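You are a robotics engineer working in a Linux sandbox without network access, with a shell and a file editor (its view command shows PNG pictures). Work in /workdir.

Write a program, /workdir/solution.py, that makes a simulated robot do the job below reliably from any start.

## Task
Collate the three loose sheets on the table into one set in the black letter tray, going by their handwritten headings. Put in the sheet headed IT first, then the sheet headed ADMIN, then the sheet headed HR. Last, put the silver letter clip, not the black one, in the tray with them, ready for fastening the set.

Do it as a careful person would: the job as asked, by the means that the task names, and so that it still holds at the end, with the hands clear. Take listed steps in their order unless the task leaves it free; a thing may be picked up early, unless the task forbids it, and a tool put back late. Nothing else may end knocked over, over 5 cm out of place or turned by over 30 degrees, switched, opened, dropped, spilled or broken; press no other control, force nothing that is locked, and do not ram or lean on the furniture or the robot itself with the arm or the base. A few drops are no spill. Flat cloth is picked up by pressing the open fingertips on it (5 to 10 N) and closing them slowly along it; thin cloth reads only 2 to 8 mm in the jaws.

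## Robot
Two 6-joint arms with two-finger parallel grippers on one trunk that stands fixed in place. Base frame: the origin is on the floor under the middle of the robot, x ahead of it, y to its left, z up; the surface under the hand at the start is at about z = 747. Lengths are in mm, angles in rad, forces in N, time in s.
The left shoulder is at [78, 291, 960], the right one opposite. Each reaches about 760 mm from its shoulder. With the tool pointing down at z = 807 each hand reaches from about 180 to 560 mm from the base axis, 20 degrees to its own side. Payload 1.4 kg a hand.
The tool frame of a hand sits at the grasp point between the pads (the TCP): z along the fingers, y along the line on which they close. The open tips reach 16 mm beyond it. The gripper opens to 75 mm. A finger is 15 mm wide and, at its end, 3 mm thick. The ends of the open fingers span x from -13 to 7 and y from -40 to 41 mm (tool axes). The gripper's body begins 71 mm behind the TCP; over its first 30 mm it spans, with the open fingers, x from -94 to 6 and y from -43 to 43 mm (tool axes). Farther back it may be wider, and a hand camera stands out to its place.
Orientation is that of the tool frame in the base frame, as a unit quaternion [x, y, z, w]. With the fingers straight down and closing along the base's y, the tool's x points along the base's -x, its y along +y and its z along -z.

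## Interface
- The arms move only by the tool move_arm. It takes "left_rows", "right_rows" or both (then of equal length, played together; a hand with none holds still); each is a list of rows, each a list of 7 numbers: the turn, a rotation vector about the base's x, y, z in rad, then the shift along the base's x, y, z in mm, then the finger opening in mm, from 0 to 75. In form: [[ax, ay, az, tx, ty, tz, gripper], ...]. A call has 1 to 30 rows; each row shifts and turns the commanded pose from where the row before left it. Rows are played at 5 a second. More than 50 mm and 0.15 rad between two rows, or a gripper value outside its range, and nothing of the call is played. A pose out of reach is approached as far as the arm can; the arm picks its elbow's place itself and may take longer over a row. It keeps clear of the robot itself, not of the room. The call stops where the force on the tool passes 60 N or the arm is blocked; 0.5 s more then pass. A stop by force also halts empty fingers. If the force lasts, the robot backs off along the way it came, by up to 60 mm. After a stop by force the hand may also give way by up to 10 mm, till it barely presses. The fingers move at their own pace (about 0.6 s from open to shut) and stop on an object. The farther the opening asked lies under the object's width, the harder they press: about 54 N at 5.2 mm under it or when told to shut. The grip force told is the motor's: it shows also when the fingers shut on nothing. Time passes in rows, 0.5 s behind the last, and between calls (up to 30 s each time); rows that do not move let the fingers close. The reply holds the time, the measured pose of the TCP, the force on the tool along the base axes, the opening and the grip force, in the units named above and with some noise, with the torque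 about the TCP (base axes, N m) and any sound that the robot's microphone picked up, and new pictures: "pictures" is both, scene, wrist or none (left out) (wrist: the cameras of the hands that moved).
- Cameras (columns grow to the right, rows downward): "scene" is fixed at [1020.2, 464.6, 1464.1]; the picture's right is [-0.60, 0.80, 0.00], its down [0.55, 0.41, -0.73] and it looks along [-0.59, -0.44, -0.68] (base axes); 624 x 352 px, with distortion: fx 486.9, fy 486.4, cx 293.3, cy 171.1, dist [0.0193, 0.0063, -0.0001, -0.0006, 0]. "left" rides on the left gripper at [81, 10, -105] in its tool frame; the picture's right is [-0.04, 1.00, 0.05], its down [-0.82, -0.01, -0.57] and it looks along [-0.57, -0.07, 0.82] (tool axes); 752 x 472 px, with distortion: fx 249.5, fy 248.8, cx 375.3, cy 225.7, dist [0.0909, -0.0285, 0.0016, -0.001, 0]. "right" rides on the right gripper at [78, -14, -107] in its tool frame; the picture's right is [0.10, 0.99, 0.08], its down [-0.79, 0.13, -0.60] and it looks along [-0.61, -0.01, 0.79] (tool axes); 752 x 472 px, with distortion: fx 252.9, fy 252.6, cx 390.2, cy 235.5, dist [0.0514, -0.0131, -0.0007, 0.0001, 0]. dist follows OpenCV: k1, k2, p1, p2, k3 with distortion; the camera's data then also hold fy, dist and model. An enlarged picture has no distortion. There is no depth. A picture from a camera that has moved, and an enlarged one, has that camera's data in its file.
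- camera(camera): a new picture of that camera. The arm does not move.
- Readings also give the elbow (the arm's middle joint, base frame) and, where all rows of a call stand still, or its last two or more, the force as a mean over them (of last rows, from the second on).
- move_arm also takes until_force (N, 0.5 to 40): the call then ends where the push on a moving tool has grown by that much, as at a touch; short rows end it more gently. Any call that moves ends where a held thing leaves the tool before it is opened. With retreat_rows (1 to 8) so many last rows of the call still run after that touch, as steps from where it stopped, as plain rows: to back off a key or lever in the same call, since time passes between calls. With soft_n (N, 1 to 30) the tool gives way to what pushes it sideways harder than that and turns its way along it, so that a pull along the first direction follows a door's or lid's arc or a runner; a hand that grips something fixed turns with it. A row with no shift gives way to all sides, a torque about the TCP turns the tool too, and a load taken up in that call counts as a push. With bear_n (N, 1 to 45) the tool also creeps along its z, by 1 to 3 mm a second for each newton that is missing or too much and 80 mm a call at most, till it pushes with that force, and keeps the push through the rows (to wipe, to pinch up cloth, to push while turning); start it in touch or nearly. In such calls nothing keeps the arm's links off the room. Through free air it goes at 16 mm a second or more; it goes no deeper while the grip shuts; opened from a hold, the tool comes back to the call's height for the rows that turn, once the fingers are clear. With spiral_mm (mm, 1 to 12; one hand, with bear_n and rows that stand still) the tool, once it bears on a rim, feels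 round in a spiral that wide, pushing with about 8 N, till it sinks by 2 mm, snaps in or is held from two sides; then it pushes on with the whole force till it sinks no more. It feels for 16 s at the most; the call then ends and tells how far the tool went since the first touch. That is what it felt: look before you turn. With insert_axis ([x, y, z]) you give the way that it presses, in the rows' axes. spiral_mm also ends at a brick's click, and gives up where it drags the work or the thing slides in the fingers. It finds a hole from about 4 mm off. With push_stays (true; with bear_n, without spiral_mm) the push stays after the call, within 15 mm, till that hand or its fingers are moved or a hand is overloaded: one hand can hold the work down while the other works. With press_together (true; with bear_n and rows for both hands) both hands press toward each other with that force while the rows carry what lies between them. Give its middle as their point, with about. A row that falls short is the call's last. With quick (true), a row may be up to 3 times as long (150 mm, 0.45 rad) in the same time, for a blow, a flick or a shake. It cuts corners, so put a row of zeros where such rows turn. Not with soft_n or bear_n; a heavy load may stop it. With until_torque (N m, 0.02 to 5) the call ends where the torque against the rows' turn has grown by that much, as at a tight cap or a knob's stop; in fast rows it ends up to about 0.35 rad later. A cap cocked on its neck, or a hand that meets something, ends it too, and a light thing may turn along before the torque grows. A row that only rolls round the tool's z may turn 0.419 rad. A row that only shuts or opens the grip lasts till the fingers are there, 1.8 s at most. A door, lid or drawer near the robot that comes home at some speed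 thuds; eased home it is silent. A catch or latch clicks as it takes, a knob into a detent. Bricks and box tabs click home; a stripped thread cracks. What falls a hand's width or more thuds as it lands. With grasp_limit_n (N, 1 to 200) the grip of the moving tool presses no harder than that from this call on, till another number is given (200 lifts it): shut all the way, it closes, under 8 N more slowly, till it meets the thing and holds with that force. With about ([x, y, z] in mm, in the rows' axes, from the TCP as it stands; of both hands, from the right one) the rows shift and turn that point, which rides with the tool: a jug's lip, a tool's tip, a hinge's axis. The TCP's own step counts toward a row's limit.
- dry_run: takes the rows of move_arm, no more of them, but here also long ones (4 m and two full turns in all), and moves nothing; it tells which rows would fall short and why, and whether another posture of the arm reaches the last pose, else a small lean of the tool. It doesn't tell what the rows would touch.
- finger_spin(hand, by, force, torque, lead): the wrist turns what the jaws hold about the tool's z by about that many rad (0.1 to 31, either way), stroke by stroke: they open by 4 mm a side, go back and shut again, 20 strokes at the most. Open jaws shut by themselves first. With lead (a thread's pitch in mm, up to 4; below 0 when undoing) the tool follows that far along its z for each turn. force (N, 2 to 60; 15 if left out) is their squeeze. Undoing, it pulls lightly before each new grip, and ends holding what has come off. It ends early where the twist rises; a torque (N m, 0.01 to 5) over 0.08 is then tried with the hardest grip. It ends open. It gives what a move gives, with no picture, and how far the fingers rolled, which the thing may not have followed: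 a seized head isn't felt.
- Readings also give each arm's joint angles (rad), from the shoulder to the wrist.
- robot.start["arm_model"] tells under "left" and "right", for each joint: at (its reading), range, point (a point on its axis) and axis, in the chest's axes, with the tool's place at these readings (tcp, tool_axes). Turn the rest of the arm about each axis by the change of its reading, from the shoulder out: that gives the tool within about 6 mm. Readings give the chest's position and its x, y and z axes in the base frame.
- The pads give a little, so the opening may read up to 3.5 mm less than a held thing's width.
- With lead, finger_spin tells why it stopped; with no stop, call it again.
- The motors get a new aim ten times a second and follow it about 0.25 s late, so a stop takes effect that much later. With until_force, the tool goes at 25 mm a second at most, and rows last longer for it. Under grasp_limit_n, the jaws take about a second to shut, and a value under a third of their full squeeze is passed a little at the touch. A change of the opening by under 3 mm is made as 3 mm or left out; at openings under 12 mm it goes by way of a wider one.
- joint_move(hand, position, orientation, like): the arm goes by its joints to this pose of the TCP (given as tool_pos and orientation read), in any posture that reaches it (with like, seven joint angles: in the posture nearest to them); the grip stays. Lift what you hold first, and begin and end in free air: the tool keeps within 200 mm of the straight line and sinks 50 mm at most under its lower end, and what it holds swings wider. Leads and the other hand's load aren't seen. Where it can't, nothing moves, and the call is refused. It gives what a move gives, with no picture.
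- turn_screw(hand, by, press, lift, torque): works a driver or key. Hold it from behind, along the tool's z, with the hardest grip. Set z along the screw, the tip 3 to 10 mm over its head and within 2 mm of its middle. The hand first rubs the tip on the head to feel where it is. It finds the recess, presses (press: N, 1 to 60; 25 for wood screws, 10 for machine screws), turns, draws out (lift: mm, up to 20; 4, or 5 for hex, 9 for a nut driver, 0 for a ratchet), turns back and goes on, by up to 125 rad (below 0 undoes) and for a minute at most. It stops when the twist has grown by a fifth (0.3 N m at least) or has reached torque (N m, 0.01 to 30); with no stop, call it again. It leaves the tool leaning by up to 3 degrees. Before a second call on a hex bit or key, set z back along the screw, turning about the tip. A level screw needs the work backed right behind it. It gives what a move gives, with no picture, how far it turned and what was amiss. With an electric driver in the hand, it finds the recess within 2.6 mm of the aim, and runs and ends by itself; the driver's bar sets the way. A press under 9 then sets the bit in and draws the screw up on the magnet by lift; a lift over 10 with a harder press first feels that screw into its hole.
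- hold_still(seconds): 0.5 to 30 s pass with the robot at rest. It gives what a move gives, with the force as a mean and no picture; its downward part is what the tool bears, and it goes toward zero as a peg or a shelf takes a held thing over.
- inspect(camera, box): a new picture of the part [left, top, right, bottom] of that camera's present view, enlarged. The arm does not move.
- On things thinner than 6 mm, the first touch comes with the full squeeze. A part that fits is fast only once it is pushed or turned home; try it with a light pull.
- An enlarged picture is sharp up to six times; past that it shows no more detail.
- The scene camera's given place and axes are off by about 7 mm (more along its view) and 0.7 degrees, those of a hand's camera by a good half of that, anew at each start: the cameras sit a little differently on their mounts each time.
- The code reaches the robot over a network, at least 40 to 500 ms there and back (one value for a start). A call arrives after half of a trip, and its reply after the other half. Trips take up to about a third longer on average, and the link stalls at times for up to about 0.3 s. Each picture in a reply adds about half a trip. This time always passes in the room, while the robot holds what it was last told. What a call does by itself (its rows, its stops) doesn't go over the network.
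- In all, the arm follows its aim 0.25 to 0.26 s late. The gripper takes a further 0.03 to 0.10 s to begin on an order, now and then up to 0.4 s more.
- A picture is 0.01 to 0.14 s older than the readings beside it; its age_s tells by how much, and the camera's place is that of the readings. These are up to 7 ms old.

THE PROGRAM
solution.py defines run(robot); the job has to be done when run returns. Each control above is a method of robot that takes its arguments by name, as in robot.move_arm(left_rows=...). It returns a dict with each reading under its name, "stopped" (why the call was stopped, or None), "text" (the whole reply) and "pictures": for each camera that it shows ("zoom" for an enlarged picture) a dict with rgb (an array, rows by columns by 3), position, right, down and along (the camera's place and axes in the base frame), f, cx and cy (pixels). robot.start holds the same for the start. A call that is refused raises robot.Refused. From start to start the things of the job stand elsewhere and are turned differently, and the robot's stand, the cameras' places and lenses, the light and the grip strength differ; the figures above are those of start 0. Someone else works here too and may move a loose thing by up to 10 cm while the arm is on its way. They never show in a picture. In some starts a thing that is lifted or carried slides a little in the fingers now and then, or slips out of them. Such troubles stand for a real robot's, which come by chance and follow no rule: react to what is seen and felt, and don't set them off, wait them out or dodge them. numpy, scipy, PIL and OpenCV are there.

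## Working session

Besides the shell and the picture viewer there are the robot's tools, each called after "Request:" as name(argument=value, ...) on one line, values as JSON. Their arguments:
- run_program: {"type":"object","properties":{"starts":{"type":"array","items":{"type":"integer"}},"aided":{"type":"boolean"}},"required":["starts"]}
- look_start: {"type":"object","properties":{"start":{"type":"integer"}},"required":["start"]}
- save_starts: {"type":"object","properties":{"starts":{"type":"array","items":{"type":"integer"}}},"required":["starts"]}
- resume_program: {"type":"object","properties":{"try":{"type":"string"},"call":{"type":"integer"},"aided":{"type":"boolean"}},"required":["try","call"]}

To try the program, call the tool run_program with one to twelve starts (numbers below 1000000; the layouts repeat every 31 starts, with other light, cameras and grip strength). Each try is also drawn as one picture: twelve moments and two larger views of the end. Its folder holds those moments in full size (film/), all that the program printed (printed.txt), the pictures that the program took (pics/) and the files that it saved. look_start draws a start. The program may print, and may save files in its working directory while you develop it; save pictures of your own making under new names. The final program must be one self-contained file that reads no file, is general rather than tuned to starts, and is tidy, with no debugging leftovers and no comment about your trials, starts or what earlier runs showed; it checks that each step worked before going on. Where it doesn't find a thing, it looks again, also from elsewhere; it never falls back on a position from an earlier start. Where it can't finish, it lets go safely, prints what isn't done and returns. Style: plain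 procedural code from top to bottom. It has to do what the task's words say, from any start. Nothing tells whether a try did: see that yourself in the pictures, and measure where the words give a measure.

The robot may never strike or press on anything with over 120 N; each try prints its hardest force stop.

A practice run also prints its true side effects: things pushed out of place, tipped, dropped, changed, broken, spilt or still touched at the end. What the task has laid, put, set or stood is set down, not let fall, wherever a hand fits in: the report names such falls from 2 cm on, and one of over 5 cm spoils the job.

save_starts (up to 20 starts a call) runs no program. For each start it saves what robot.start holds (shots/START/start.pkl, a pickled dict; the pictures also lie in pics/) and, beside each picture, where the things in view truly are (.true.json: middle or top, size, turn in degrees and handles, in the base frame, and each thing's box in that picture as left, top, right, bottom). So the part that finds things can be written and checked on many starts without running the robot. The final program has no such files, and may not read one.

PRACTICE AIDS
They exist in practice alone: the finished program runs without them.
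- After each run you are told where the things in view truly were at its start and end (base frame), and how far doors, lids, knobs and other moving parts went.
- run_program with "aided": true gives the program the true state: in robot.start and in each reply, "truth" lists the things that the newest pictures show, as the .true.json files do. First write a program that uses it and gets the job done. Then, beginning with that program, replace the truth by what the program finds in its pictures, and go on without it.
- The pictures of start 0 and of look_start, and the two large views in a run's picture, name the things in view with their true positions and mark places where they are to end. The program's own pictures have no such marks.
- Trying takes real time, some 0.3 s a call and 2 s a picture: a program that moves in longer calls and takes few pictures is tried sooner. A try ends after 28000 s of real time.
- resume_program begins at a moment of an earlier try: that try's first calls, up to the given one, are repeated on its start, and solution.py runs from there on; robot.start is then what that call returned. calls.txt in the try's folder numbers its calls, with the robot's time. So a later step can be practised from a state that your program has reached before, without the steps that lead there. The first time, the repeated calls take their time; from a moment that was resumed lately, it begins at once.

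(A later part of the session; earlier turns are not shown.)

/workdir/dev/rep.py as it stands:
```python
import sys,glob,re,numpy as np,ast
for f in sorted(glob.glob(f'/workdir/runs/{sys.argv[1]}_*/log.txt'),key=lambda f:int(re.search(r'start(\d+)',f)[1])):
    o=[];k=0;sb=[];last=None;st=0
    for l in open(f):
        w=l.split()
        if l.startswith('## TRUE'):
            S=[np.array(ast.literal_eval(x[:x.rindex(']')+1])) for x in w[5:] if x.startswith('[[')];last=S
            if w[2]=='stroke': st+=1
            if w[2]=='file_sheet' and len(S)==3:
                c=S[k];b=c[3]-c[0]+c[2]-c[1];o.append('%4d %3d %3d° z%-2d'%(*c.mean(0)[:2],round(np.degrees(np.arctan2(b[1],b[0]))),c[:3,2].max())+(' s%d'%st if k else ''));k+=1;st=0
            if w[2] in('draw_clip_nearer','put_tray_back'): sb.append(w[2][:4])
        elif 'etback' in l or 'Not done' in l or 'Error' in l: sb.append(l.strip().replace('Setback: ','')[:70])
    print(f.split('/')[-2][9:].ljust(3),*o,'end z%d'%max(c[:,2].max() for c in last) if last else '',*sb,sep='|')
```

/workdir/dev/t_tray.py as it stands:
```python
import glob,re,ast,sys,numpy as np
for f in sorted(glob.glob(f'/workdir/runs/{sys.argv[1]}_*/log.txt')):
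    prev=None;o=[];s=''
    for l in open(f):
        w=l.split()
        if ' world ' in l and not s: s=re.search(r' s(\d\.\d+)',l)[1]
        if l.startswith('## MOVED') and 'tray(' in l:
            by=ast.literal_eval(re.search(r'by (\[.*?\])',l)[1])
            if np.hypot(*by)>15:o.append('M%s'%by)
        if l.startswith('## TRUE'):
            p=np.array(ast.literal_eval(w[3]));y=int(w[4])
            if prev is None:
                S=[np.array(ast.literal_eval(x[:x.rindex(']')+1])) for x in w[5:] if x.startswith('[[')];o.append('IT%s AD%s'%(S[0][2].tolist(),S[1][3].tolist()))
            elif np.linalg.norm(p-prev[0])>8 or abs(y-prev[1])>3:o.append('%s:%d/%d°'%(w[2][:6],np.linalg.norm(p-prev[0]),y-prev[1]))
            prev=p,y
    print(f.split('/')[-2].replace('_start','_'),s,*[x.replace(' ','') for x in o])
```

```bash
cd /workdir; export OMP_NUM_THREADS=1; python dev/rep.py 031; python dev/t_tray.py 031
```

```text
28 |  -5  11  -1° z6 |  16  -7  -2° z6  s2|   7  -5  -1° z7  s2|end z8|the clip is no longer where it was seen|draw
66 |  -4   6   0° z6 |  -7  -9  -1° z6  s2|   1   0   0° z7  s2|end z12|the clip is no longer where it was seen|draw
74 |   3  -4   2° z7 |   1  -7  -2° z12 s3|   3  -2   0° z10 s2|end z21
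77 |  12 -12   2° z9 | -10  -4  -1° z7  s2|   9  -3  -1° z10 s2|end z15|put_|put_
103|  -7   4   0° z7 |   0  -2  -2° z6  s2|   3   5  -1° z8  s2|end z10
106|  -1  -7   0° z6 |   0  -5  -1° z6  s2|  -2   0  -1° z7  s2|end z13
107|  -2   9  -2° z7 |   1   1   1° z6  s2|   2   2  -1° z8  s2|end z10|put_|the clip is no longer where it was seen|draw
112|   4  -4   1° z6 |   9  -2   1° z6  s2|   4   2   1° z7  s2|end z31|put_|draw|the left arm was stopped: stopped in row 5 (left hand): the held thing|draw|draw|draw
031_103 1.078 IT[84,129,0]AD[119,-113,5]
031_106 0.999 IT[85,128,0]AD[119,-119,0]
031_107 1.147 IT[82,129,5]AD[119,-116,14] M[-27,-61]
031_112 1.128 IT[83,126,4]AD[123,-116,15] M[-53,-61] M[7,15] put_tr:16/-1° draw_c:72/14° M[7,72] draw_c:87/14° M[-13,89] draw_c:89/16° M[-24,82]
031_28 1.086 IT[84,129,0]AD[134,-117,4]
031_66 1.019 IT[85,127,0]AD[116,-117,4] draw_c:62/12° M[-61,4]
031_74 1.161 IT[88,127,6]AD[118,-114,7]
031_77 1.126 IT[83,126,5]AD[118,-119,6] M[48,98] file_s:108/2° put_tr:106/-1° M[-49,-6] stroke:49/-9° take_a:9/-1° put_tr:50/7°
```

```bash
cd /workdir; cp -r src bak/src_031; cat src/p3*.py src/p4*.py
```

```text
# ---------------------------------------------------------------- the hands
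# A hand is a dict with its newest readings and its error. The error changes with the arm's
# posture, so it is kept by the posture's name. All aims are true poses, not readings.

SHOULDER = {"left": np.array([60.0, 300.0]), "right": np.array([60.0, -300.0])}     # the first joints' axes
JOINTS = [0, 1, 3, 4, 5, 6]                         # those of the arm's model that turn
LOWER_MARGIN = [0.1, 0.1, 0.5, 0.1, 0.33, 0.1]      # from their limits, and from a straight elbow or wrist
UPPER_MARGIN = [0.1, 0.1, 0.1, 0.12, 0.33, 0.1]
LEAST_WIDTH = {"sheet": 0.7, "tray": 1.5, "clip": 44.0}     # that the shut fingers read on these things


class Setback(Exception):
    """A step has not worked."""


def read(hand, reply):
    side = hand["side"]
    hand.update(tcp=np.array(reply[side + "_tool_pos"]), turn=Rotation.from_quat(reply[side + "_orientation"]),
                width=reply[side + "_width"], angles=np.array(reply[side + "_joint angles"])[JOINTS])


def new_hand(robot, side):
    hand = dict(robot=robot, side=side, opening=robot.start[side + "_width"], error=np.zeros(6), errors={})
    hand["model"] = {name: np.array(values) for name, values in robot.start["arm_model"][side].items()}
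    hand["chest"] = np.array(robot.start["chest position"])
    read(hand, robot.start)
    return hand


def tool_at(hand, angles):
    """The tool's place and its rotation matrix at these joint angles."""
    model = hand["model"]
    turns = Rotation.from_rotvec(model["axis"][JOINTS] * (angles - model["at"][JOINTS])[:, None]).as_matrix()
    place, frame = model["tcp"], model["tool_axes"].T
    for turn, point in zip(turns[::-1], model["point"][JOINTS][::-1]):
        place, frame = turn @ (place - point) + point, turn @ frame
    return hand["chest"] + place, frame


def reachable(hand, aims):
    """For each of these aims in turn, the nearest that the arm can take. The attitude gives way first."""
    def misfit(angles, place, frame):
        there, turned = tool_at(hand, angles)
        return np.r_[there - place, 25 * (turned - frame).ravel()]

    low, high = hand["model"]["range"][JOINTS].T + [LOWER_MARGIN, np.negative(UPPER_MARGIN)]
    shift, turn = hand["error"][3:], Rotation.from_rotvec(hand["error"][:3])
    angles, nearest = np.clip(hand["angles"], low, high), []
    for aim in aims:
        angles = least_squares(misfit, angles, bounds=(low, high), args=(aim[0] - shift, (turn.inv() * aim[1]).as_matrix()),
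                               xtol=1e-4, ftol=1e-4).x
        place, frame = tool_at(hand, angles)
        nearest.append((place + shift, turn * Rotation.from_matrix(frame)))
    return nearest


def in_reach(hand, aim):
    place, turn = reachable(hand, [aim])[0]
    return np.linalg.norm(place - aim[0]) < 2 and (turn * aim[1].inv()).magnitude() < 0.03


def take_posture(hand, name):
    hand["error"] = hand["errors"].setdefault(name, hand["error"].copy())


def attitude(yaw, tilt=0.0, roll=0.0):
    """The tool rolled about its fingers, which point down and by tilt toward yaw."""
    return Rotation.from_euler("ZYZ", [yaw, np.pi - tilt, roll])


def place_of(hand):
    return hand["tcp"] + hand["error"][3:]


def attitude_of(hand):
    return Rotation.from_rotvec(hand["error"][:3]) * hand["turn"]


def tip_at(point, turn, opening=0):
    """The aim that puts the lower fingertip of a leaning tool at this point."""
    return point + turn.apply([0, np.sign(turn.as_matrix()[2, 1]) * (opening / 2 + 3), -16]), turn


def rows_for(shift, turn, pace):
    count = int(max(1, np.ceil(np.linalg.norm(shift) / pace), np.ceil(np.linalg.norm(turn) / 0.12)))
    return [np.r_[turn, shift] / count] * count


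def play(hand, rows, opening=None):
    """Plays these rows, and tells whether they were all in reach."""
    if opening is not None:
        hand["opening"] = opening
    rows = [[*map(float, row), float(np.clip(hand["opening"], 0, 75))] for row in rows]
    for first in range(0, len(rows), 30):
        reply = hand["robot"].move_arm(**{hand["side"] + "_rows": rows[first:first + 30]})
        read(hand, reply)
        if reply["stopped"]:
            raise Setback(f"the {hand['side']} arm was stopped: {reply['stopped']}")
        if "out of reach" in reply["text"]:
            return False
    return True


def move(hand, *aims, opening=None, pace=35):
    """Goes through these aims (place, attitude) by pace millimetres a row, as nearly as the arm can."""
    def rows_between(one, other, pace):
        return rows_for(other[0] - one[0], (other[1] * one[1].inv()).as_rotvec(), pace)

    way = [(place_of(hand), attitude_of(hand))]
    for aim in aims:
        for row in rows_between(way[-1], aim, pace):
            way.append((way[-1][0] + row[3:], Rotation.from_rotvec(row[:3]) * way[-1][1]))
    way[1:] = reachable(hand, way[1:])
    if np.linalg.norm(way[-1][0] - aims[-1][0]) > 15:
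        raise Setback(f"a place is out of the {hand['side']} hand's reach")
    for _ in range(3):
        if play(hand, [row for one, other in zip(way, way[1:]) for row in rows_between(one, other, pace + 5)], opening):
            return
        passed = np.argmin([np.linalg.norm(place - place_of(hand)) for place, _ in way[:-1]])
        way[:passed + 1] = [(place_of(hand), attitude_of(hand))]
    if np.linalg.norm(way[-1][0] - place_of(hand)) > 60:
        raise Setback(f"the {hand['side']} arm does not get any farther")


def settle(hand, aim, pace=15, within=2.5):
    """Goes to an aim and makes up for what the joints' friction leaves of the way."""
    move(hand, aim, pace=pace)
    share = 0.7
    for _ in range(6):
        rest = aim[0] - place_of(hand)
        if np.linalg.norm(rest) < within:
            break
        nudge(hand, share * rest)
        if (aim[0] - place_of(hand)) @ rest < -0.5 * rest @ rest:      # a stretched arm overshoots
            share /= 2
    if np.linalg.norm(aim[0] - place_of(hand)) > 15:
        raise Setback(f"the {hand['side']} hand does not get to where it is needed")


def nudge(hand, shift, pace=10, yaw=0.0, opening=None):
    play(hand, rows_for(shift, yaw * UP, pace), opening)


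def grip(hand, opening):
    play(hand, [np.zeros(6)] * 3, opening)


def check_grip(hand, what):
    if hand["width"] < LEAST_WIDTH[what]:
        raise Setback(f"the {what} is not in the fingers")


def bearing(hand, point):
    """The distance and the yaw of a point from the arm's shoulder."""
    x, y = point[:2] - SHOULDER[hand["side"]]
    return np.hypot(x, y), np.arctan2(y, x)


def tilt_for(hand, point):
    """The least tilt at which the tool reaches this point."""
    return np.clip((bearing(hand, point)[0] - 455) / 250, 0, 1.0)


def press(hand, depth):
    """Moves the aim under a touch. The soft arm gives way upward and outward, so the aim also comes inward."""
    distance, yaw = bearing(hand, hand["tcp"])
    nudge(hand, -depth * (UP + 0.6 * ramp(distance, 300, 550) * axes(yaw)[0]), pace=5)


def touch_down(hand, depth):
    """Goes down in steps until the tool stops following, and leaves the aim this deep under the touch."""
    lag, limit = 0.0, 20.0      # until the tool is under way, its joints may merely stick
    for _ in range(35):
        before = hand["tcp"][2]
        nudge(hand, -3 * UP)
        sunk = before - hand["tcp"][2]
        lag, limit = (lag + 3 - sunk, limit) if sunk < 1.5 else (0.0, 7.0)
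        if lag > limit:
            nudge(hand, (7 - min(depth, 7)) * UP)
            press(hand, max(depth, 7) - 7)
            return
    raise Setback("the hand has not met the surface under it")


def rise(hand, height):
    """Goes straight up to at least this height."""
    if place_of(hand)[2] < height - 10:
        move(hand, (np.r_[place_of(hand)[:2], height], attitude_of(hand)), pace=25)


def look(hand):
    picture = hand["robot"].camera(camera=hand["side"])["pictures"][hand["side"]]
    return dict(make_view(picture, hand["tcp"], hand["error"]), camera=hand["side"])


def look_across(robot, error):
    picture = robot.camera(camera="scene")["pictures"]["scene"]
    return dict(make_view(picture, picture["position"], error), camera="scene")


def look_closely(robot, view, corners):
    """An enlarged view of what lies between these corners, or None if it is out of sight."""
    pixels, size = project(view, corners), view["light"].shape[::-1]
    low, high = np.clip(pixels.min(0) - 4, 0, size), np.clip(pixels.max(0) + 4, 0, size)
    if min(high - low) < 20:
        return None
    reply = robot.inspect(camera=view["camera"], box=[int(value) for value in (*low, *high)])
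    return dict(picture=reply["pictures"]["zoom"], tcp=view["tcp"], error=view["error"])


# ---------------------------------------------------------------- looking round
# The world is a dict with the tray and its place, the table's front edge, the sheets on either side of the tray and
# the scene camera's error. That camera tells what has moved; a hand's camera then tells the hand's error.

LOOKOUTS = {    # x, y, z, yaw and tilt of the tool
    "left": [(390, 350, 1000, -1.5, 0.0), (300, 180, 1020, 0.6, 0.15), (330, 380, 1020, 0.3, 0.2)],
    "right": [(370, -370, 1030, 1.4, 0.1), (500, -270, 1020, 1.4, 0.35), (380, -250, 1020, 0.1, 0.2)],
}


def landmarks(world):
    return [world["tray"], world["table"], *world["sheets"]["left"], *world["sheets"]["right"]]


def go_to_lookout(hand, number):
    *place, yaw, tilt = LOOKOUTS[hand["side"]][number]
    rise(hand, TABLE_HEIGHT + 180)
    take_posture(hand, "lookout")
    move(hand, (np.array(place, float), attitude(yaw, tilt)), opening=0)


def stand_aside(hand):
    go_to_lookout(hand, 2 if hand["side"] == "left" else 0)


def adjust(views, world):
    """Fits the views' errors and the things' poses together, with the table's height and the tray's size."""
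    tray, *others = landmarks(world)
    free = [(view["error"], np.zeros(6), SCENE_ERROR if view["camera"] == "scene" else HAND_ERROR) for view in views]
    free.append((tray["pose"], np.r_[tray["pose"][:2], TABLE_HEIGHT, tray["pose"][3:]], LOOSE + [0, 0, 8, 0, 0.1]))
    refine([(view, landmarks(world)) for view in views], free + loosened(others), (12, 8, 5, 4))


def read_world(views):
    """The world as these views show it, or None if they do not show the tray and the table's edge."""
    tray = search(views[:1], "tray", [500, 50, TABLE_HEIGHT, 0, 1.08], [200, 280, 0, np.pi / 2, 0.14], 20000)
    world = dict(tray=tray, scene_error=views[0]["error"])
    for used in (views[:1], views):
        for view in used[1:]:
            aim_view(view, landmarks(world))
            adjust([views[0], view], world)
        front = [*to_base(tray["pose"], [-300, 0, 0]), tray["pose"][3], 1]
        world["table"] = search(used, "table", front, [100, 100, 0, 0.4, 0])
        world["sheets"] = {side: find_sheets(used, world, side) for side in SHOULDER}
        adjust(used, world)
    return world if shown(views, tray) > 0.45 and shown(views, world["table"]) > 0.25 else None


def survey(robot, hands):
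    for number in range(3):
        for hand in hands.values():
            go_to_lookout(hand, number)
        world = read_world([look_across(robot, np.zeros(6)), *map(look, hands.values())])
        if world:
            return dict(world, tray_place=world["tray"]["pose"].copy())
    raise Setback("the letter tray is not to be seen")


def follow(view, world, thing):
    """Finds the thing anew if the view shows that it has left its place."""
    view = without(view, [other for other in landmarks(world) if other is not thing and other["kind"] != "table"])
    if bare(view, thing) > 0.06 or shown([view], thing) < 0.3:
        found = search([view], thing["kind"], thing["pose"], [130, 130, 0, 0.6, 0], 8000)
        gone = bare(view, found) < bare(view, thing) - 0.06
        if shown([view], found) > (0.3 if gone else 0.65):
            refine([(view, [found])], loosened([found]))
            thing["pose"][:] = found["pose"]
    refine([(view, [thing])], [(thing["pose"], thing["pose"].copy(), LOOSE / 10)], (5, 3))


def watch(robot, world, *sheets):
    """Takes a picture with the scene camera, and follows the tray and these sheets in it."""
    scene = look_across(robot, world["scene_error"])
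    for thing in (world["tray"], *sheets):
        follow(scene, world, thing)
    if bare(scene, world["tray"]) > 0.4:
        raise Setback("the letter tray is no longer to be seen")
    return scene


def fit_hand(hand, world, views, sheets):
    """Fits the hand's error and the poses of these sheets to the scene camera's view and the hand's."""
    scene, view = views
    free = [(view["error"], np.zeros(6), HAND_ERROR), *loosened(sheets)]
    refine([(view, landmarks(world)), (scene, sheets)], free, (16, 10, 6, 4))
    hand["error"][:] = view["error"]


def sight(hand, world, *sheets):
    """Looks with the scene camera and the hand's, and brings the hand's error and these sheets up to date."""
    views = [watch(hand["robot"], world, *sheets), look(hand)]
    aim_view(views[1], landmarks(world))
    fit_hand(hand, world, views, sheets)
    if any(shown(views, sheet) < 0.15 for sheet in sheets):
        raise Setback("the sheet is no longer where it was seen")
    return views


def look_over(hand, world, number):
    """Finds the sheets on the hand's side anew, from this lookout."""
    go_to_lookout(hand, number)
    scene = watch(hand["robot"], world)
    world["sheets"][hand["side"]] = find_sheets([scene], world, hand["side"])
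    views = [scene, look(hand)]
    aim_view(views[1], landmarks(world))
    fit_hand(hand, world, views, world["sheets"][hand["side"]])
    world["sheets"][hand["side"]] = find_sheets(views, world, hand["side"])
    fit_hand(hand, world, views, world["sheets"][hand["side"]])
    return views


def read_heading(robot, views, pose):
    """The heading that these views show best on a sheet at this pose, or None, and how clearly."""
    closer = [look_closely(robot, view, corners_of(pose, SHEET)) for view in views]
    scores = [item for view in closer if view for item in heading_scores(view, pose).items()]
    return max([(None, 0), *((word, score - LEGIBLE[word]) for word, score in scores)], key=lambda item: item[1])


def find_headed(hands, world, heading):
    """The sheet with this heading, and the hand on its side of the tray."""
    sides = sorted(hands, key=lambda side: not world["sheets"][side])
    for number, side in itertools.product(range(3), sides):
        hand = hands[side]
        views = look_over(hand, world, number)
        readings = [(*read_heading(hand["robot"], views, sheet["pose"]), sheet) for sheet in world["sheets"][side]]
        readings = [(score, sheet) for word, score, sheet in readings if word == heading]
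        if readings:
            return hand, max(readings, key=lambda reading: reading[0])[1]
    raise Setback(f"no sheet headed {heading} is to be seen")
```

```bash
cd /workdir; cat src/p5*.py src/p6*.py
```

```text
# ---------------------------------------------------------------- the sheets
# A flat sheet cannot be pinched from above without a crease, so it is taken by its faces: on the right
# at the table's edge, and on the left, where the robot's beam bars the edge, at a corner that curls up.

OVERHANG = 56       # of a sheet beyond the table's edge, for the grip there


def from_left(yaw, tilt):
    return attitude(yaw - np.pi / 2, tilt, -np.pi / 2)


def from_front(yaw, tilt):
    return attitude(yaw, tilt, np.pi / 2)


def scoop(hand, world, sheet):
    """Slides the lower finger along the table and under the sheet's far left corner, grips it and returns it."""
    def beside(height):
        point = to_base(sheet["pose"], [SHEET[0] - 10, SHEET[1] + 25, height])
        return tip_at(point, from_left(sheet["pose"][3], 1.05), 30)

    take_posture(hand, "scoop")
    move(hand, beside(150), beside(85), opening=30)
    sight(hand, world, sheet)
    move(hand, beside(50))
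    settle(hand, beside(14))
    touch_down(hand, 4)
    ahead, left = axes(sheet["pose"][3])
    nudge(hand, -(to_own(sheet["pose"], place_of(hand))[1] - to_own(sheet["pose"], beside(0)[0])[1] + 46) * left, pace=5)
    nudge(hand, -40 * ahead - 10 * left + 8 * UP, pace=5)
    grip(hand, 0)
    return sheet


def overhang_of(world, pose):
    return -to_own(world["table"]["pose"], to_base(pose, [-SHEET[0], 0, 0]))[0]


def far_left_corner(world, sheet):
    """In the tray's axes."""
    return to_own(world["tray"]["pose"], to_base(sheet["pose"], [*SHEET, 0]))


def caught(world, sheet):
    """Whether the sheet's corner is wedged against the tray's wall."""
    return all(abs(far_left_corner(world, sheet)[:2]) < TRAY[:2] * world["tray"]["pose"][4] + [0, 4])


def stroke(hand, world, sheet):
    """Draws the sheet toward the table's edge with a fingertip, and returns it as it lies then.

    A free sheet is turned square on the way. A caught one is drawn by its left margin and straight
    along the tray, since its corner slides along the wall only under a pull that runs nearly that way.
    """
    table, tray, pose = world["table"]["pose"], world["tray"]["pose"], sheet["pose"]
    ahead, left = axes(table[3])

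    def over(height):
        """Near the end, where no other sheet lies under it, until that end gets to the table's edge."""
        overhang = overhang_of(world, pose)
        inset = 34 if overhang < -50 else max(overhang, OVERHANG) + 38
        if caught(world, sheet):
            points = [to_base(pose, [inset + 30 * (overhang >= -50) - SHEET[0], SHEET[1] - 22, height])]
        else:
            points = [to_base(pose, [inset - SHEET[0], offset, height]) for offset in range(0, 70, 5)]
        point = next((point for point in points if bearing(hand, point)[0] < 680), points[-1])
        return point, from_front(bearing(hand, point)[1] + 0.45, max(tilt_for(hand, point) + 0.05, 0.55))

    take_posture(hand, "stroke")
    move(hand, tip_at(*over(150)), tip_at(*over(100)), opening=0)
    sight(hand, world, sheet)
    settle(hand, tip_at(*over(16)), within=4)
    touch_down(hand, 16)
    point = over(0)[0]
    if caught(world, sheet):
        nudge(hand, 10 * left, pace=4)      # this eases the corner off the wall's inside
        way, turn = (overhang_of(world, pose) - OVERHANG) * ahead, 0
    else:
        lane = to_own(table, tray[:3])[1] - TRAY[1] * tray[4] - 45 - SHEET[1]
        goal = np.r_[to_base(table, [SHEET[0] - OVERHANG, lane, 0]), table[3]]
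        way, turn = to_base(goal, to_own(pose, point)) - point, wrap(table[3] - pose[3])
    way += max(0, 28 - to_own(table, point + way)[0]) * ahead
    end = hand["tcp"] + way
    nudge(hand, way, yaw=turn)
    nudge(hand, (end - hand["tcp"]) @ ahead * ahead)
    press(hand, -16)
    nudge(hand, 20 * UP, pace=5)
    look_over(hand, world, 0)
    if not world["sheets"]["right"]:
        raise Setback("the sheet is lost from sight")
    return min(world["sheets"]["right"], key=lambda found: np.linalg.norm(found["pose"][:3] - pose[:3] - way))


def take_at_edge(hand, world, sheet):
    """Draws the sheet part way over the table's edge, grips it there, and returns it as it lies then."""
    def before(inset, height):
        return to_base(sheet["pose"], [inset - SHEET[0], 0, height]), from_front(sheet["pose"][3], 1.15)

    for strokes in itertools.count():
        if -12 < overhang_of(world, sheet["pose"]) - OVERHANG < 25:
            break
        if strokes == 7:
            raise Setback("the sheet does not come to the table's edge")
        sheet = stroke(hand, world, sheet)
    take_posture(hand, "edge")
    move(hand, before(-53, 160), before(-53, 120), opening=70)       # wide enough for an end that droops
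    sight(hand, world, sheet)
    move(hand, before(-38, 70))
    settle(hand, before(-28, 9))
    settle(hand, before(min(25, overhang_of(world, sheet["pose"]) - 25), 9), pace=10)
    grip(hand, 0)
    return sheet


def way_up(side, world, sheet, held):
    """The aims that peel a sheet off the table. On the right, its far left corner rises along the tray's wall."""
    if side == "left":
        return [(to_base(sheet["pose"], [held[0] + ahead, held[1], height]), from_left(sheet["pose"][3], 1.05))
                for ahead, height in ((25, 145), (45, 285))]
    tray, corner = world["tray"]["pose"], far_left_corner(world, sheet)
    skew = wrap(sheet["pose"][3] - tray[3])
    aims = [(to_base(sheet["pose"], [held[0] + 28, held[1], 110]), from_front(tray[3] + skew, 1.15))]
    for back, height, share in ((170, 185, 0.7), (80, 255, 0.0), (80, 380, 0.0)):
        hanging = np.r_[to_base(tray, corner), tray[3] + share * skew]
        aims.append((to_base(hanging, [-back, held[1] - SHEET[1] + 10, height]), from_front(hanging[3], 1.2)))
    return aims


def way_in(side, tray, held):
    """The aims that drape a sheet into the tray. held: the grip's x and y on the sheet."""
    x, y = held
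    if side == "left":      # the right edge goes down first
        lean, steps = from_left, [(x, 200, 370, 1.1), (30, -30, 370, 1.1), (30, -30, 280, 1.1), (50, 0, 200, 1.0),
                                  (x - 15, y - 35, 130, 0.9), (x, y, TRAY[2] * tray[4] + 10, 0.75)]
    else:                   # the far end goes down first
        lean, steps = from_front, [(-60, -120, 380, 1.25), (30, y, 370, 1.25), (30, y, 290, 1.25), (-20, y, 235, 1.25),
                                   (-80, y, 170, 1.25), (-130, y, 100, 1.15), (x - 25, y, 50, 1.05), (x + 6, y, 40, 1.0)]
    return [(to_base(tray, step[:3]), lean(tray[3] + 0.055 * (side == "left"), step[3])) for step in steps]


def rehearse(hand, world):
    """Learns the hand's error in the posture in which it will lay the sheet down."""
    tray = world["tray"]["pose"]
    take_posture(hand, "tray")
    if hand["side"] == "left":
        move(hand, (to_base(tray, [70, 110, 200]), from_left(tray[3], 0.9)), opening=0)
    else:
        move(hand, (to_base(tray, [-190, 0, 170]), from_front(tray[3], 1.0)), opening=0)
    sight(hand, world)


def displaced(tray, place):
    return abs(corners_of(tray, TRAY) - corners_of(place, TRAY)).max() > 35


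def put_tray_back(hand, world):
    """If a sheet has taken the tray along, slides it back to its place by its left wall."""
    def at_wall(pose, height):
        return to_base(pose, np.multiply([0, TRAY[1] - 2, TRAY[2]], pose[4]) + height * UP), attitude(pose[3], 0.2)

    tray, place = world["tray"]["pose"], world["tray_place"]
    if not displaced(tray, place):
        return
    take_posture(hand, "wall")
    move(hand, at_wall(tray, 130), opening=55)
    sight(hand, world)
    move(hand, at_wall(tray, 45))
    settle(hand, at_wall(tray, -14))
    grip(hand, 0)
    check_grip(hand, "tray")
    settle(hand, at_wall(place, -14), pace=8, within=4)
    tray[:] = place
    grip(hand, 40)
    stand_aside(hand)
    refine([(watch(hand["robot"], world), [world["tray"]])], loosened([world["tray"]]))


def check_filed(views, world):
    """Paper has to cover the middle of the tray's floor, and none may hang out of the tray."""
    world["sheets"] = {side: find_sheets(views, world, side) for side in SHOULDER}
    tray, _, *sheets = landmarks(world)
    size, covered, spilt = TRAY * tray["pose"][4], [], []
    for view in views:
        covered.append(flatten(view, np.float32(view["paper"]), tray["pose"], SHEET / 2, 4, 5).mean())
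        around = region(view, corners_of(tray["pose"], size + 50, (0, size[2])))
        spilt.append(without(view, [tray, *sheets])["paper"][around].sum() / (1 + region_of(view, tray).sum()))
    if max(covered) < 0.5 or min(spilt) > 0.08:
        raise Setback("the sheet does not lie in the tray")


def file_sheet(hands, world, heading):
    put_tray_back(hands["left"], world)
    tray, left_at = world["tray"]["pose"], world["tray"]["pose"].copy()
    hand, sheet = find_headed(hands, world, heading)
    side = hand["side"]
    stand_aside(hands["right" if side == "left" else "left"])
    if side == "left":
        clear_corner(hand, world, sheet)
    rehearse(hand, world)
    if displaced(tray, left_at):        # by someone else
        world["tray_place"] = tray.copy()
    sheet = (scoop if side == "left" else take_at_edge)(hand, world, sheet)
    check_grip(hand, "sheet")
    held = to_own(sheet["pose"], place_of(hand))[:2]
    move(hand, *way_up(side, world, sheet, held), pace=15)
    check_grip(hand, "sheet")
    world["sheets"][side] = [other for other in world["sheets"][side] if other is not sheet]
    watch(hand["robot"], world)
    if side == "right":
        put_tray_back(hands["left"], world)
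    take_posture(hand, "tray")
    *way, last = way_in(side, tray, held)
    move(hand, *way, pace=15)
    settle(hand, last, pace=10)
    check_grip(hand, "sheet")
    nudge(hand, 6 * UP, pace=2, opening=20)
    nudge(hand, attitude_of(hand).apply([0, 0, -50]), pace=8)
    stand_aside(hand)
    check_filed(sight(hand, world), world)


# ---------------------------------------------------------------- the clip

CLIP_FIT = 0.4      # the least fit of a clip's shape in a hand's view
SILVER = 0.27       # the least shine of polished metal, against the table's brightness


def find_clip(hand, world):
    """The silver clip. The scene camera shows where to look; without it, the shape has to be beyond doubt."""
    for number in (2, 0, 1):
        go_to_lookout(hand, number)
        scene, view = sight(hand, world)
        things = [thing for source, least in ((scene, 0.25), (view, 0.56))
                  for thing in find_clips(source, world, SHOULDER[hand["side"]] + [400, 0], 370) if thing["fit"] > least]
        clips = [fit_clip(view, thing["pose"], [25, 25, 0, np.pi, 0]) for thing in things]
        clips = [clip for clip in clips if clip["fit"] > CLIP_FIT and clip["shine"] > SILVER]
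        if clips:
            return max(clips, key=lambda clip: clip["fit"] + 0.3 * clip["shine"])
    raise Setback("the silver clip is not to be seen")


def clip_near(hand, world, clip):
    """The clip as the hand over it sees it. There it may mirror the black gripper, so only its shape counts."""
    view = look(hand)
    clips = [fit_clip(view, clip["pose"], [20, 20, 0, 0.3, 0]), *find_clips(view, world, clip["pose"], 150)]
    found = max(clips, key=lambda found: found["fit"] - np.linalg.norm(found["pose"][:2] - clip["pose"][:2]) / 1000)
    if found["fit"] < CLIP_FIT or np.linalg.norm(found["pose"][:2] - clip["pose"][:2]) > 45:
        raise Setback("the clip is no longer where it was seen")
    return found


def clip_grasp(hand, clip):
    """The tool's yaw and tilt for a grip on the ends of the clip's barrel.

    The tool leans only along the clip, so that both fingertips get down to what it lies on.
    """
    outward = bearing(hand, clip["pose"])[1]
    yaw = outward + wrap(clip["pose"][3] - outward, np.pi)
    beyond = clip["pose"][:3] + 27 * axes(outward)[0] + 25 * UP
    return yaw, next((tilt for tilt in np.arange(0, 0.4, 0.05) if in_reach(hand, (beyond, attitude(yaw, tilt)))), 0.4)


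def too_far(hand, clip):
    """Whether the tool would have to lean so far that its camera could meet the tray."""
    return clip_grasp(hand, clip)[1] > 0.37


def depth_in_tray(world, clip):
    """How far inside the tray's walls the clip lies."""
    tray = world["tray"]["pose"]
    return min((TRAY * tray[4] - abs(to_own(tray, clip["pose"][:3])))[:2])


def draw_clip_nearer(hand, world, clip):
    """Slides the clip toward the robot, beside the tray, with a fingertip on its back."""
    def over(height):
        back = to_base(clip["pose"], [-5, 0, height])
        yaw = bearing(hand, back)[1]
        return tip_at(back + 8 * axes(yaw)[0], from_front(yaw, max(tilt_for(hand, back) + 0.05, 0.4)))

    move(hand, over(170), over(120), opening=0)
    clip = clip_near(hand, world, clip)
    move(hand, over(60))
    clip = clip_near(hand, world, clip)
    move(hand, over(60))
    settle(hand, over(36), within=4)
    touch_down(hand, 14)
    tray = world["tray"]["pose"]
    x, y, _ = to_own(tray, clip["pose"][:3])
    past_corner = x + y > (TRAY[0] + TRAY[1]) * tray[4] + 60
    way = to_base(tray, [60 if past_corner else x, 300, 0]) - clip["pose"][:3]
    nudge(hand, way * min(1, (bearing(hand, clip["pose"])[0] - 440) / np.linalg.norm(way)))
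    press(hand, -14)
    nudge(hand, 30 * UP, pace=5)


def take_clip(hand, world, clip):
    """Grips the clip from above. The wrist has play, so the hand looks again until it stands right over the clip."""
    def above(height, turn):
        return to_base(clip["pose"], [-7, 0, height]) - turn.apply([-3, 0, 14]), turn

    for _ in range(3):
        if too_far(hand, clip):
            draw_clip_nearer(hand, world, clip)
            clip = find_clip(hand, world)
    for heights in ((170, 125), (75,)):
        turn = attitude(*clip_grasp(hand, clip))
        move(hand, *(above(height, turn) for height in heights), opening=75)
        clip = clip_near(hand, world, clip)
    for _ in range(4):
        settle(hand, above(40, attitude_of(hand)))
        clip = clip_near(hand, world, clip)
        if np.linalg.norm((above(40, attitude_of(hand))[0] - place_of(hand))[:2]) < 5:
            break
    settle(hand, above(12, attitude_of(hand)))
    touch_down(hand, -3)
    grip(hand, 0)
    check_grip(hand, "clip")


def set_clip_down(hand, point):
    """Carries the clip over this point of a surface, sets it down by touch and lets go."""
    _, closing, fingers = attitude_of(hand).as_matrix().T
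    swing = bearing(hand, point)[1] - bearing(hand, place_of(hand))[1]
    turn = attitude(np.arctan2(-closing[0], closing[1]) + swing, max(np.linalg.norm(fingers[:2]) - 0.2, 0))
    move(hand, (np.r_[point[:2], place_of(hand)[2]], turn), pace=20)
    check_grip(hand, "clip")
    settle(hand, (point + 36 * UP, turn), within=5)
    touch_down(hand, 0)
    grip(hand, hand["width"] + 16)
    nudge(hand, attitude_of(hand).apply([0, 0, -50]))


def clear_corner(hand, world, sheet):
    """Moves the clip aside if it lies where the hand has to come down beside the sheet's corner."""
    def in_the_way(point, margin):
        x, y = to_own(sheet["pose"], point)[:2] - SHEET
        return x < 95 + margin and y < 150 + margin and (y > -65 - margin or x < 30 + margin)

    clip = find_clip(hand, world)
    if in_the_way(clip["pose"][:3], 0):
        spots = [clip["pose"][:3] + [x, y, 0] for x in range(-200, 201, 20) for y in range(-200, 201, 20)]
        spots = [spot for spot in spots if not in_the_way(spot, 30) and spot[0] > 300
                 and to_own(world["tray"]["pose"], spot)[1] > 240]
        spot = min(spots, key=lambda spot: np.linalg.norm(spot - clip["pose"][:3]) + 500 * tilt_for(hand, spot))
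        take_clip(hand, world, clip)
        nudge(hand, 30 * UP)
        set_clip_down(hand, spot)
        rise(hand, spot[2] + 180)


def add_clip(hands, world):
    hand, tray = hands["left"], world["tray"]["pose"]
    stand_aside(hands["right"])
    clip = find_clip(hand, world)
    if depth_in_tray(world, clip) > 0 and (depth_in_tray(world, clip) < 60 or too_far(hand, clip)):
        print("The clip has fallen into the tray where the fingers cannot take it again.")
        return
    take_clip(hand, world, clip)
    rise(hand, tray[2] + TRAY[2] * tray[4] + 65)
    watch(hand["robot"], world)
    set_clip_down(hand, to_base(tray, [-40, 20, 6]))
    if depth_in_tray(world, find_clip(hand, world)) < 0:
        raise Setback("the clip does not lie in the tray")


# ---------------------------------------------------------------- the job

def let_go(hand, world):
    """Lowers and releases what the hand holds, backs it out along its fingers and takes it aside."""
    refusals = (Setback, hand["robot"].Refused)
    low = world["tray"]["pose"][2] + TRAY[2] * world["tray"]["pose"][4] + 35
    if hand["opening"] == 0 and hand["width"] >= LEAST_WIDTH["sheet"]:
        with suppress(*refusals):
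            nudge(hand, min(0, low - place_of(hand)[2]) * UP)
            if hand["width"] > 10:
                touch_down(hand, 0)
        with suppress(*refusals):
            grip(hand, hand["width"] + 25)
    with suppress(*refusals):
        if place_of(hand)[2] < low + 20:
            nudge(hand, attitude_of(hand).apply([0, 0, -60]))
    with suppress(*refusals):
        stand_aside(hand)


def attempt(hands, world, step, *arguments):
    """Whether the step works within a few tries."""
    for _ in range(4):
        try:
            step(hands, world, *arguments)
            return True
        except (Setback, hands["left"]["robot"].Refused) as setback:
            print("Setback:", setback)
            for hand in hands.values():
                let_go(hand, world)
    return False


def run(robot):
    hands = {side: new_hand(robot, side) for side in ("left", "right")}
    try:
        world = survey(robot, hands)
    except (Setback, robot.Refused) as setback:
        print(f"Nothing is done: {setback}.")
        return
    steps = [(f"the sheet headed {heading}", file_sheet, heading) for heading in HEADINGS]
    steps.append(("the silver clip", add_clip))
    while steps and attempt(hands, world, *steps[0][1:]):
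        print(f"In the tray: {steps.pop(0)[0]}.")
    for hand in hands.values():
        let_go(hand, world)
    if steps:
        print(f"Not done, not in the tray: {', '.join(step[0] for step in steps)}.")
```

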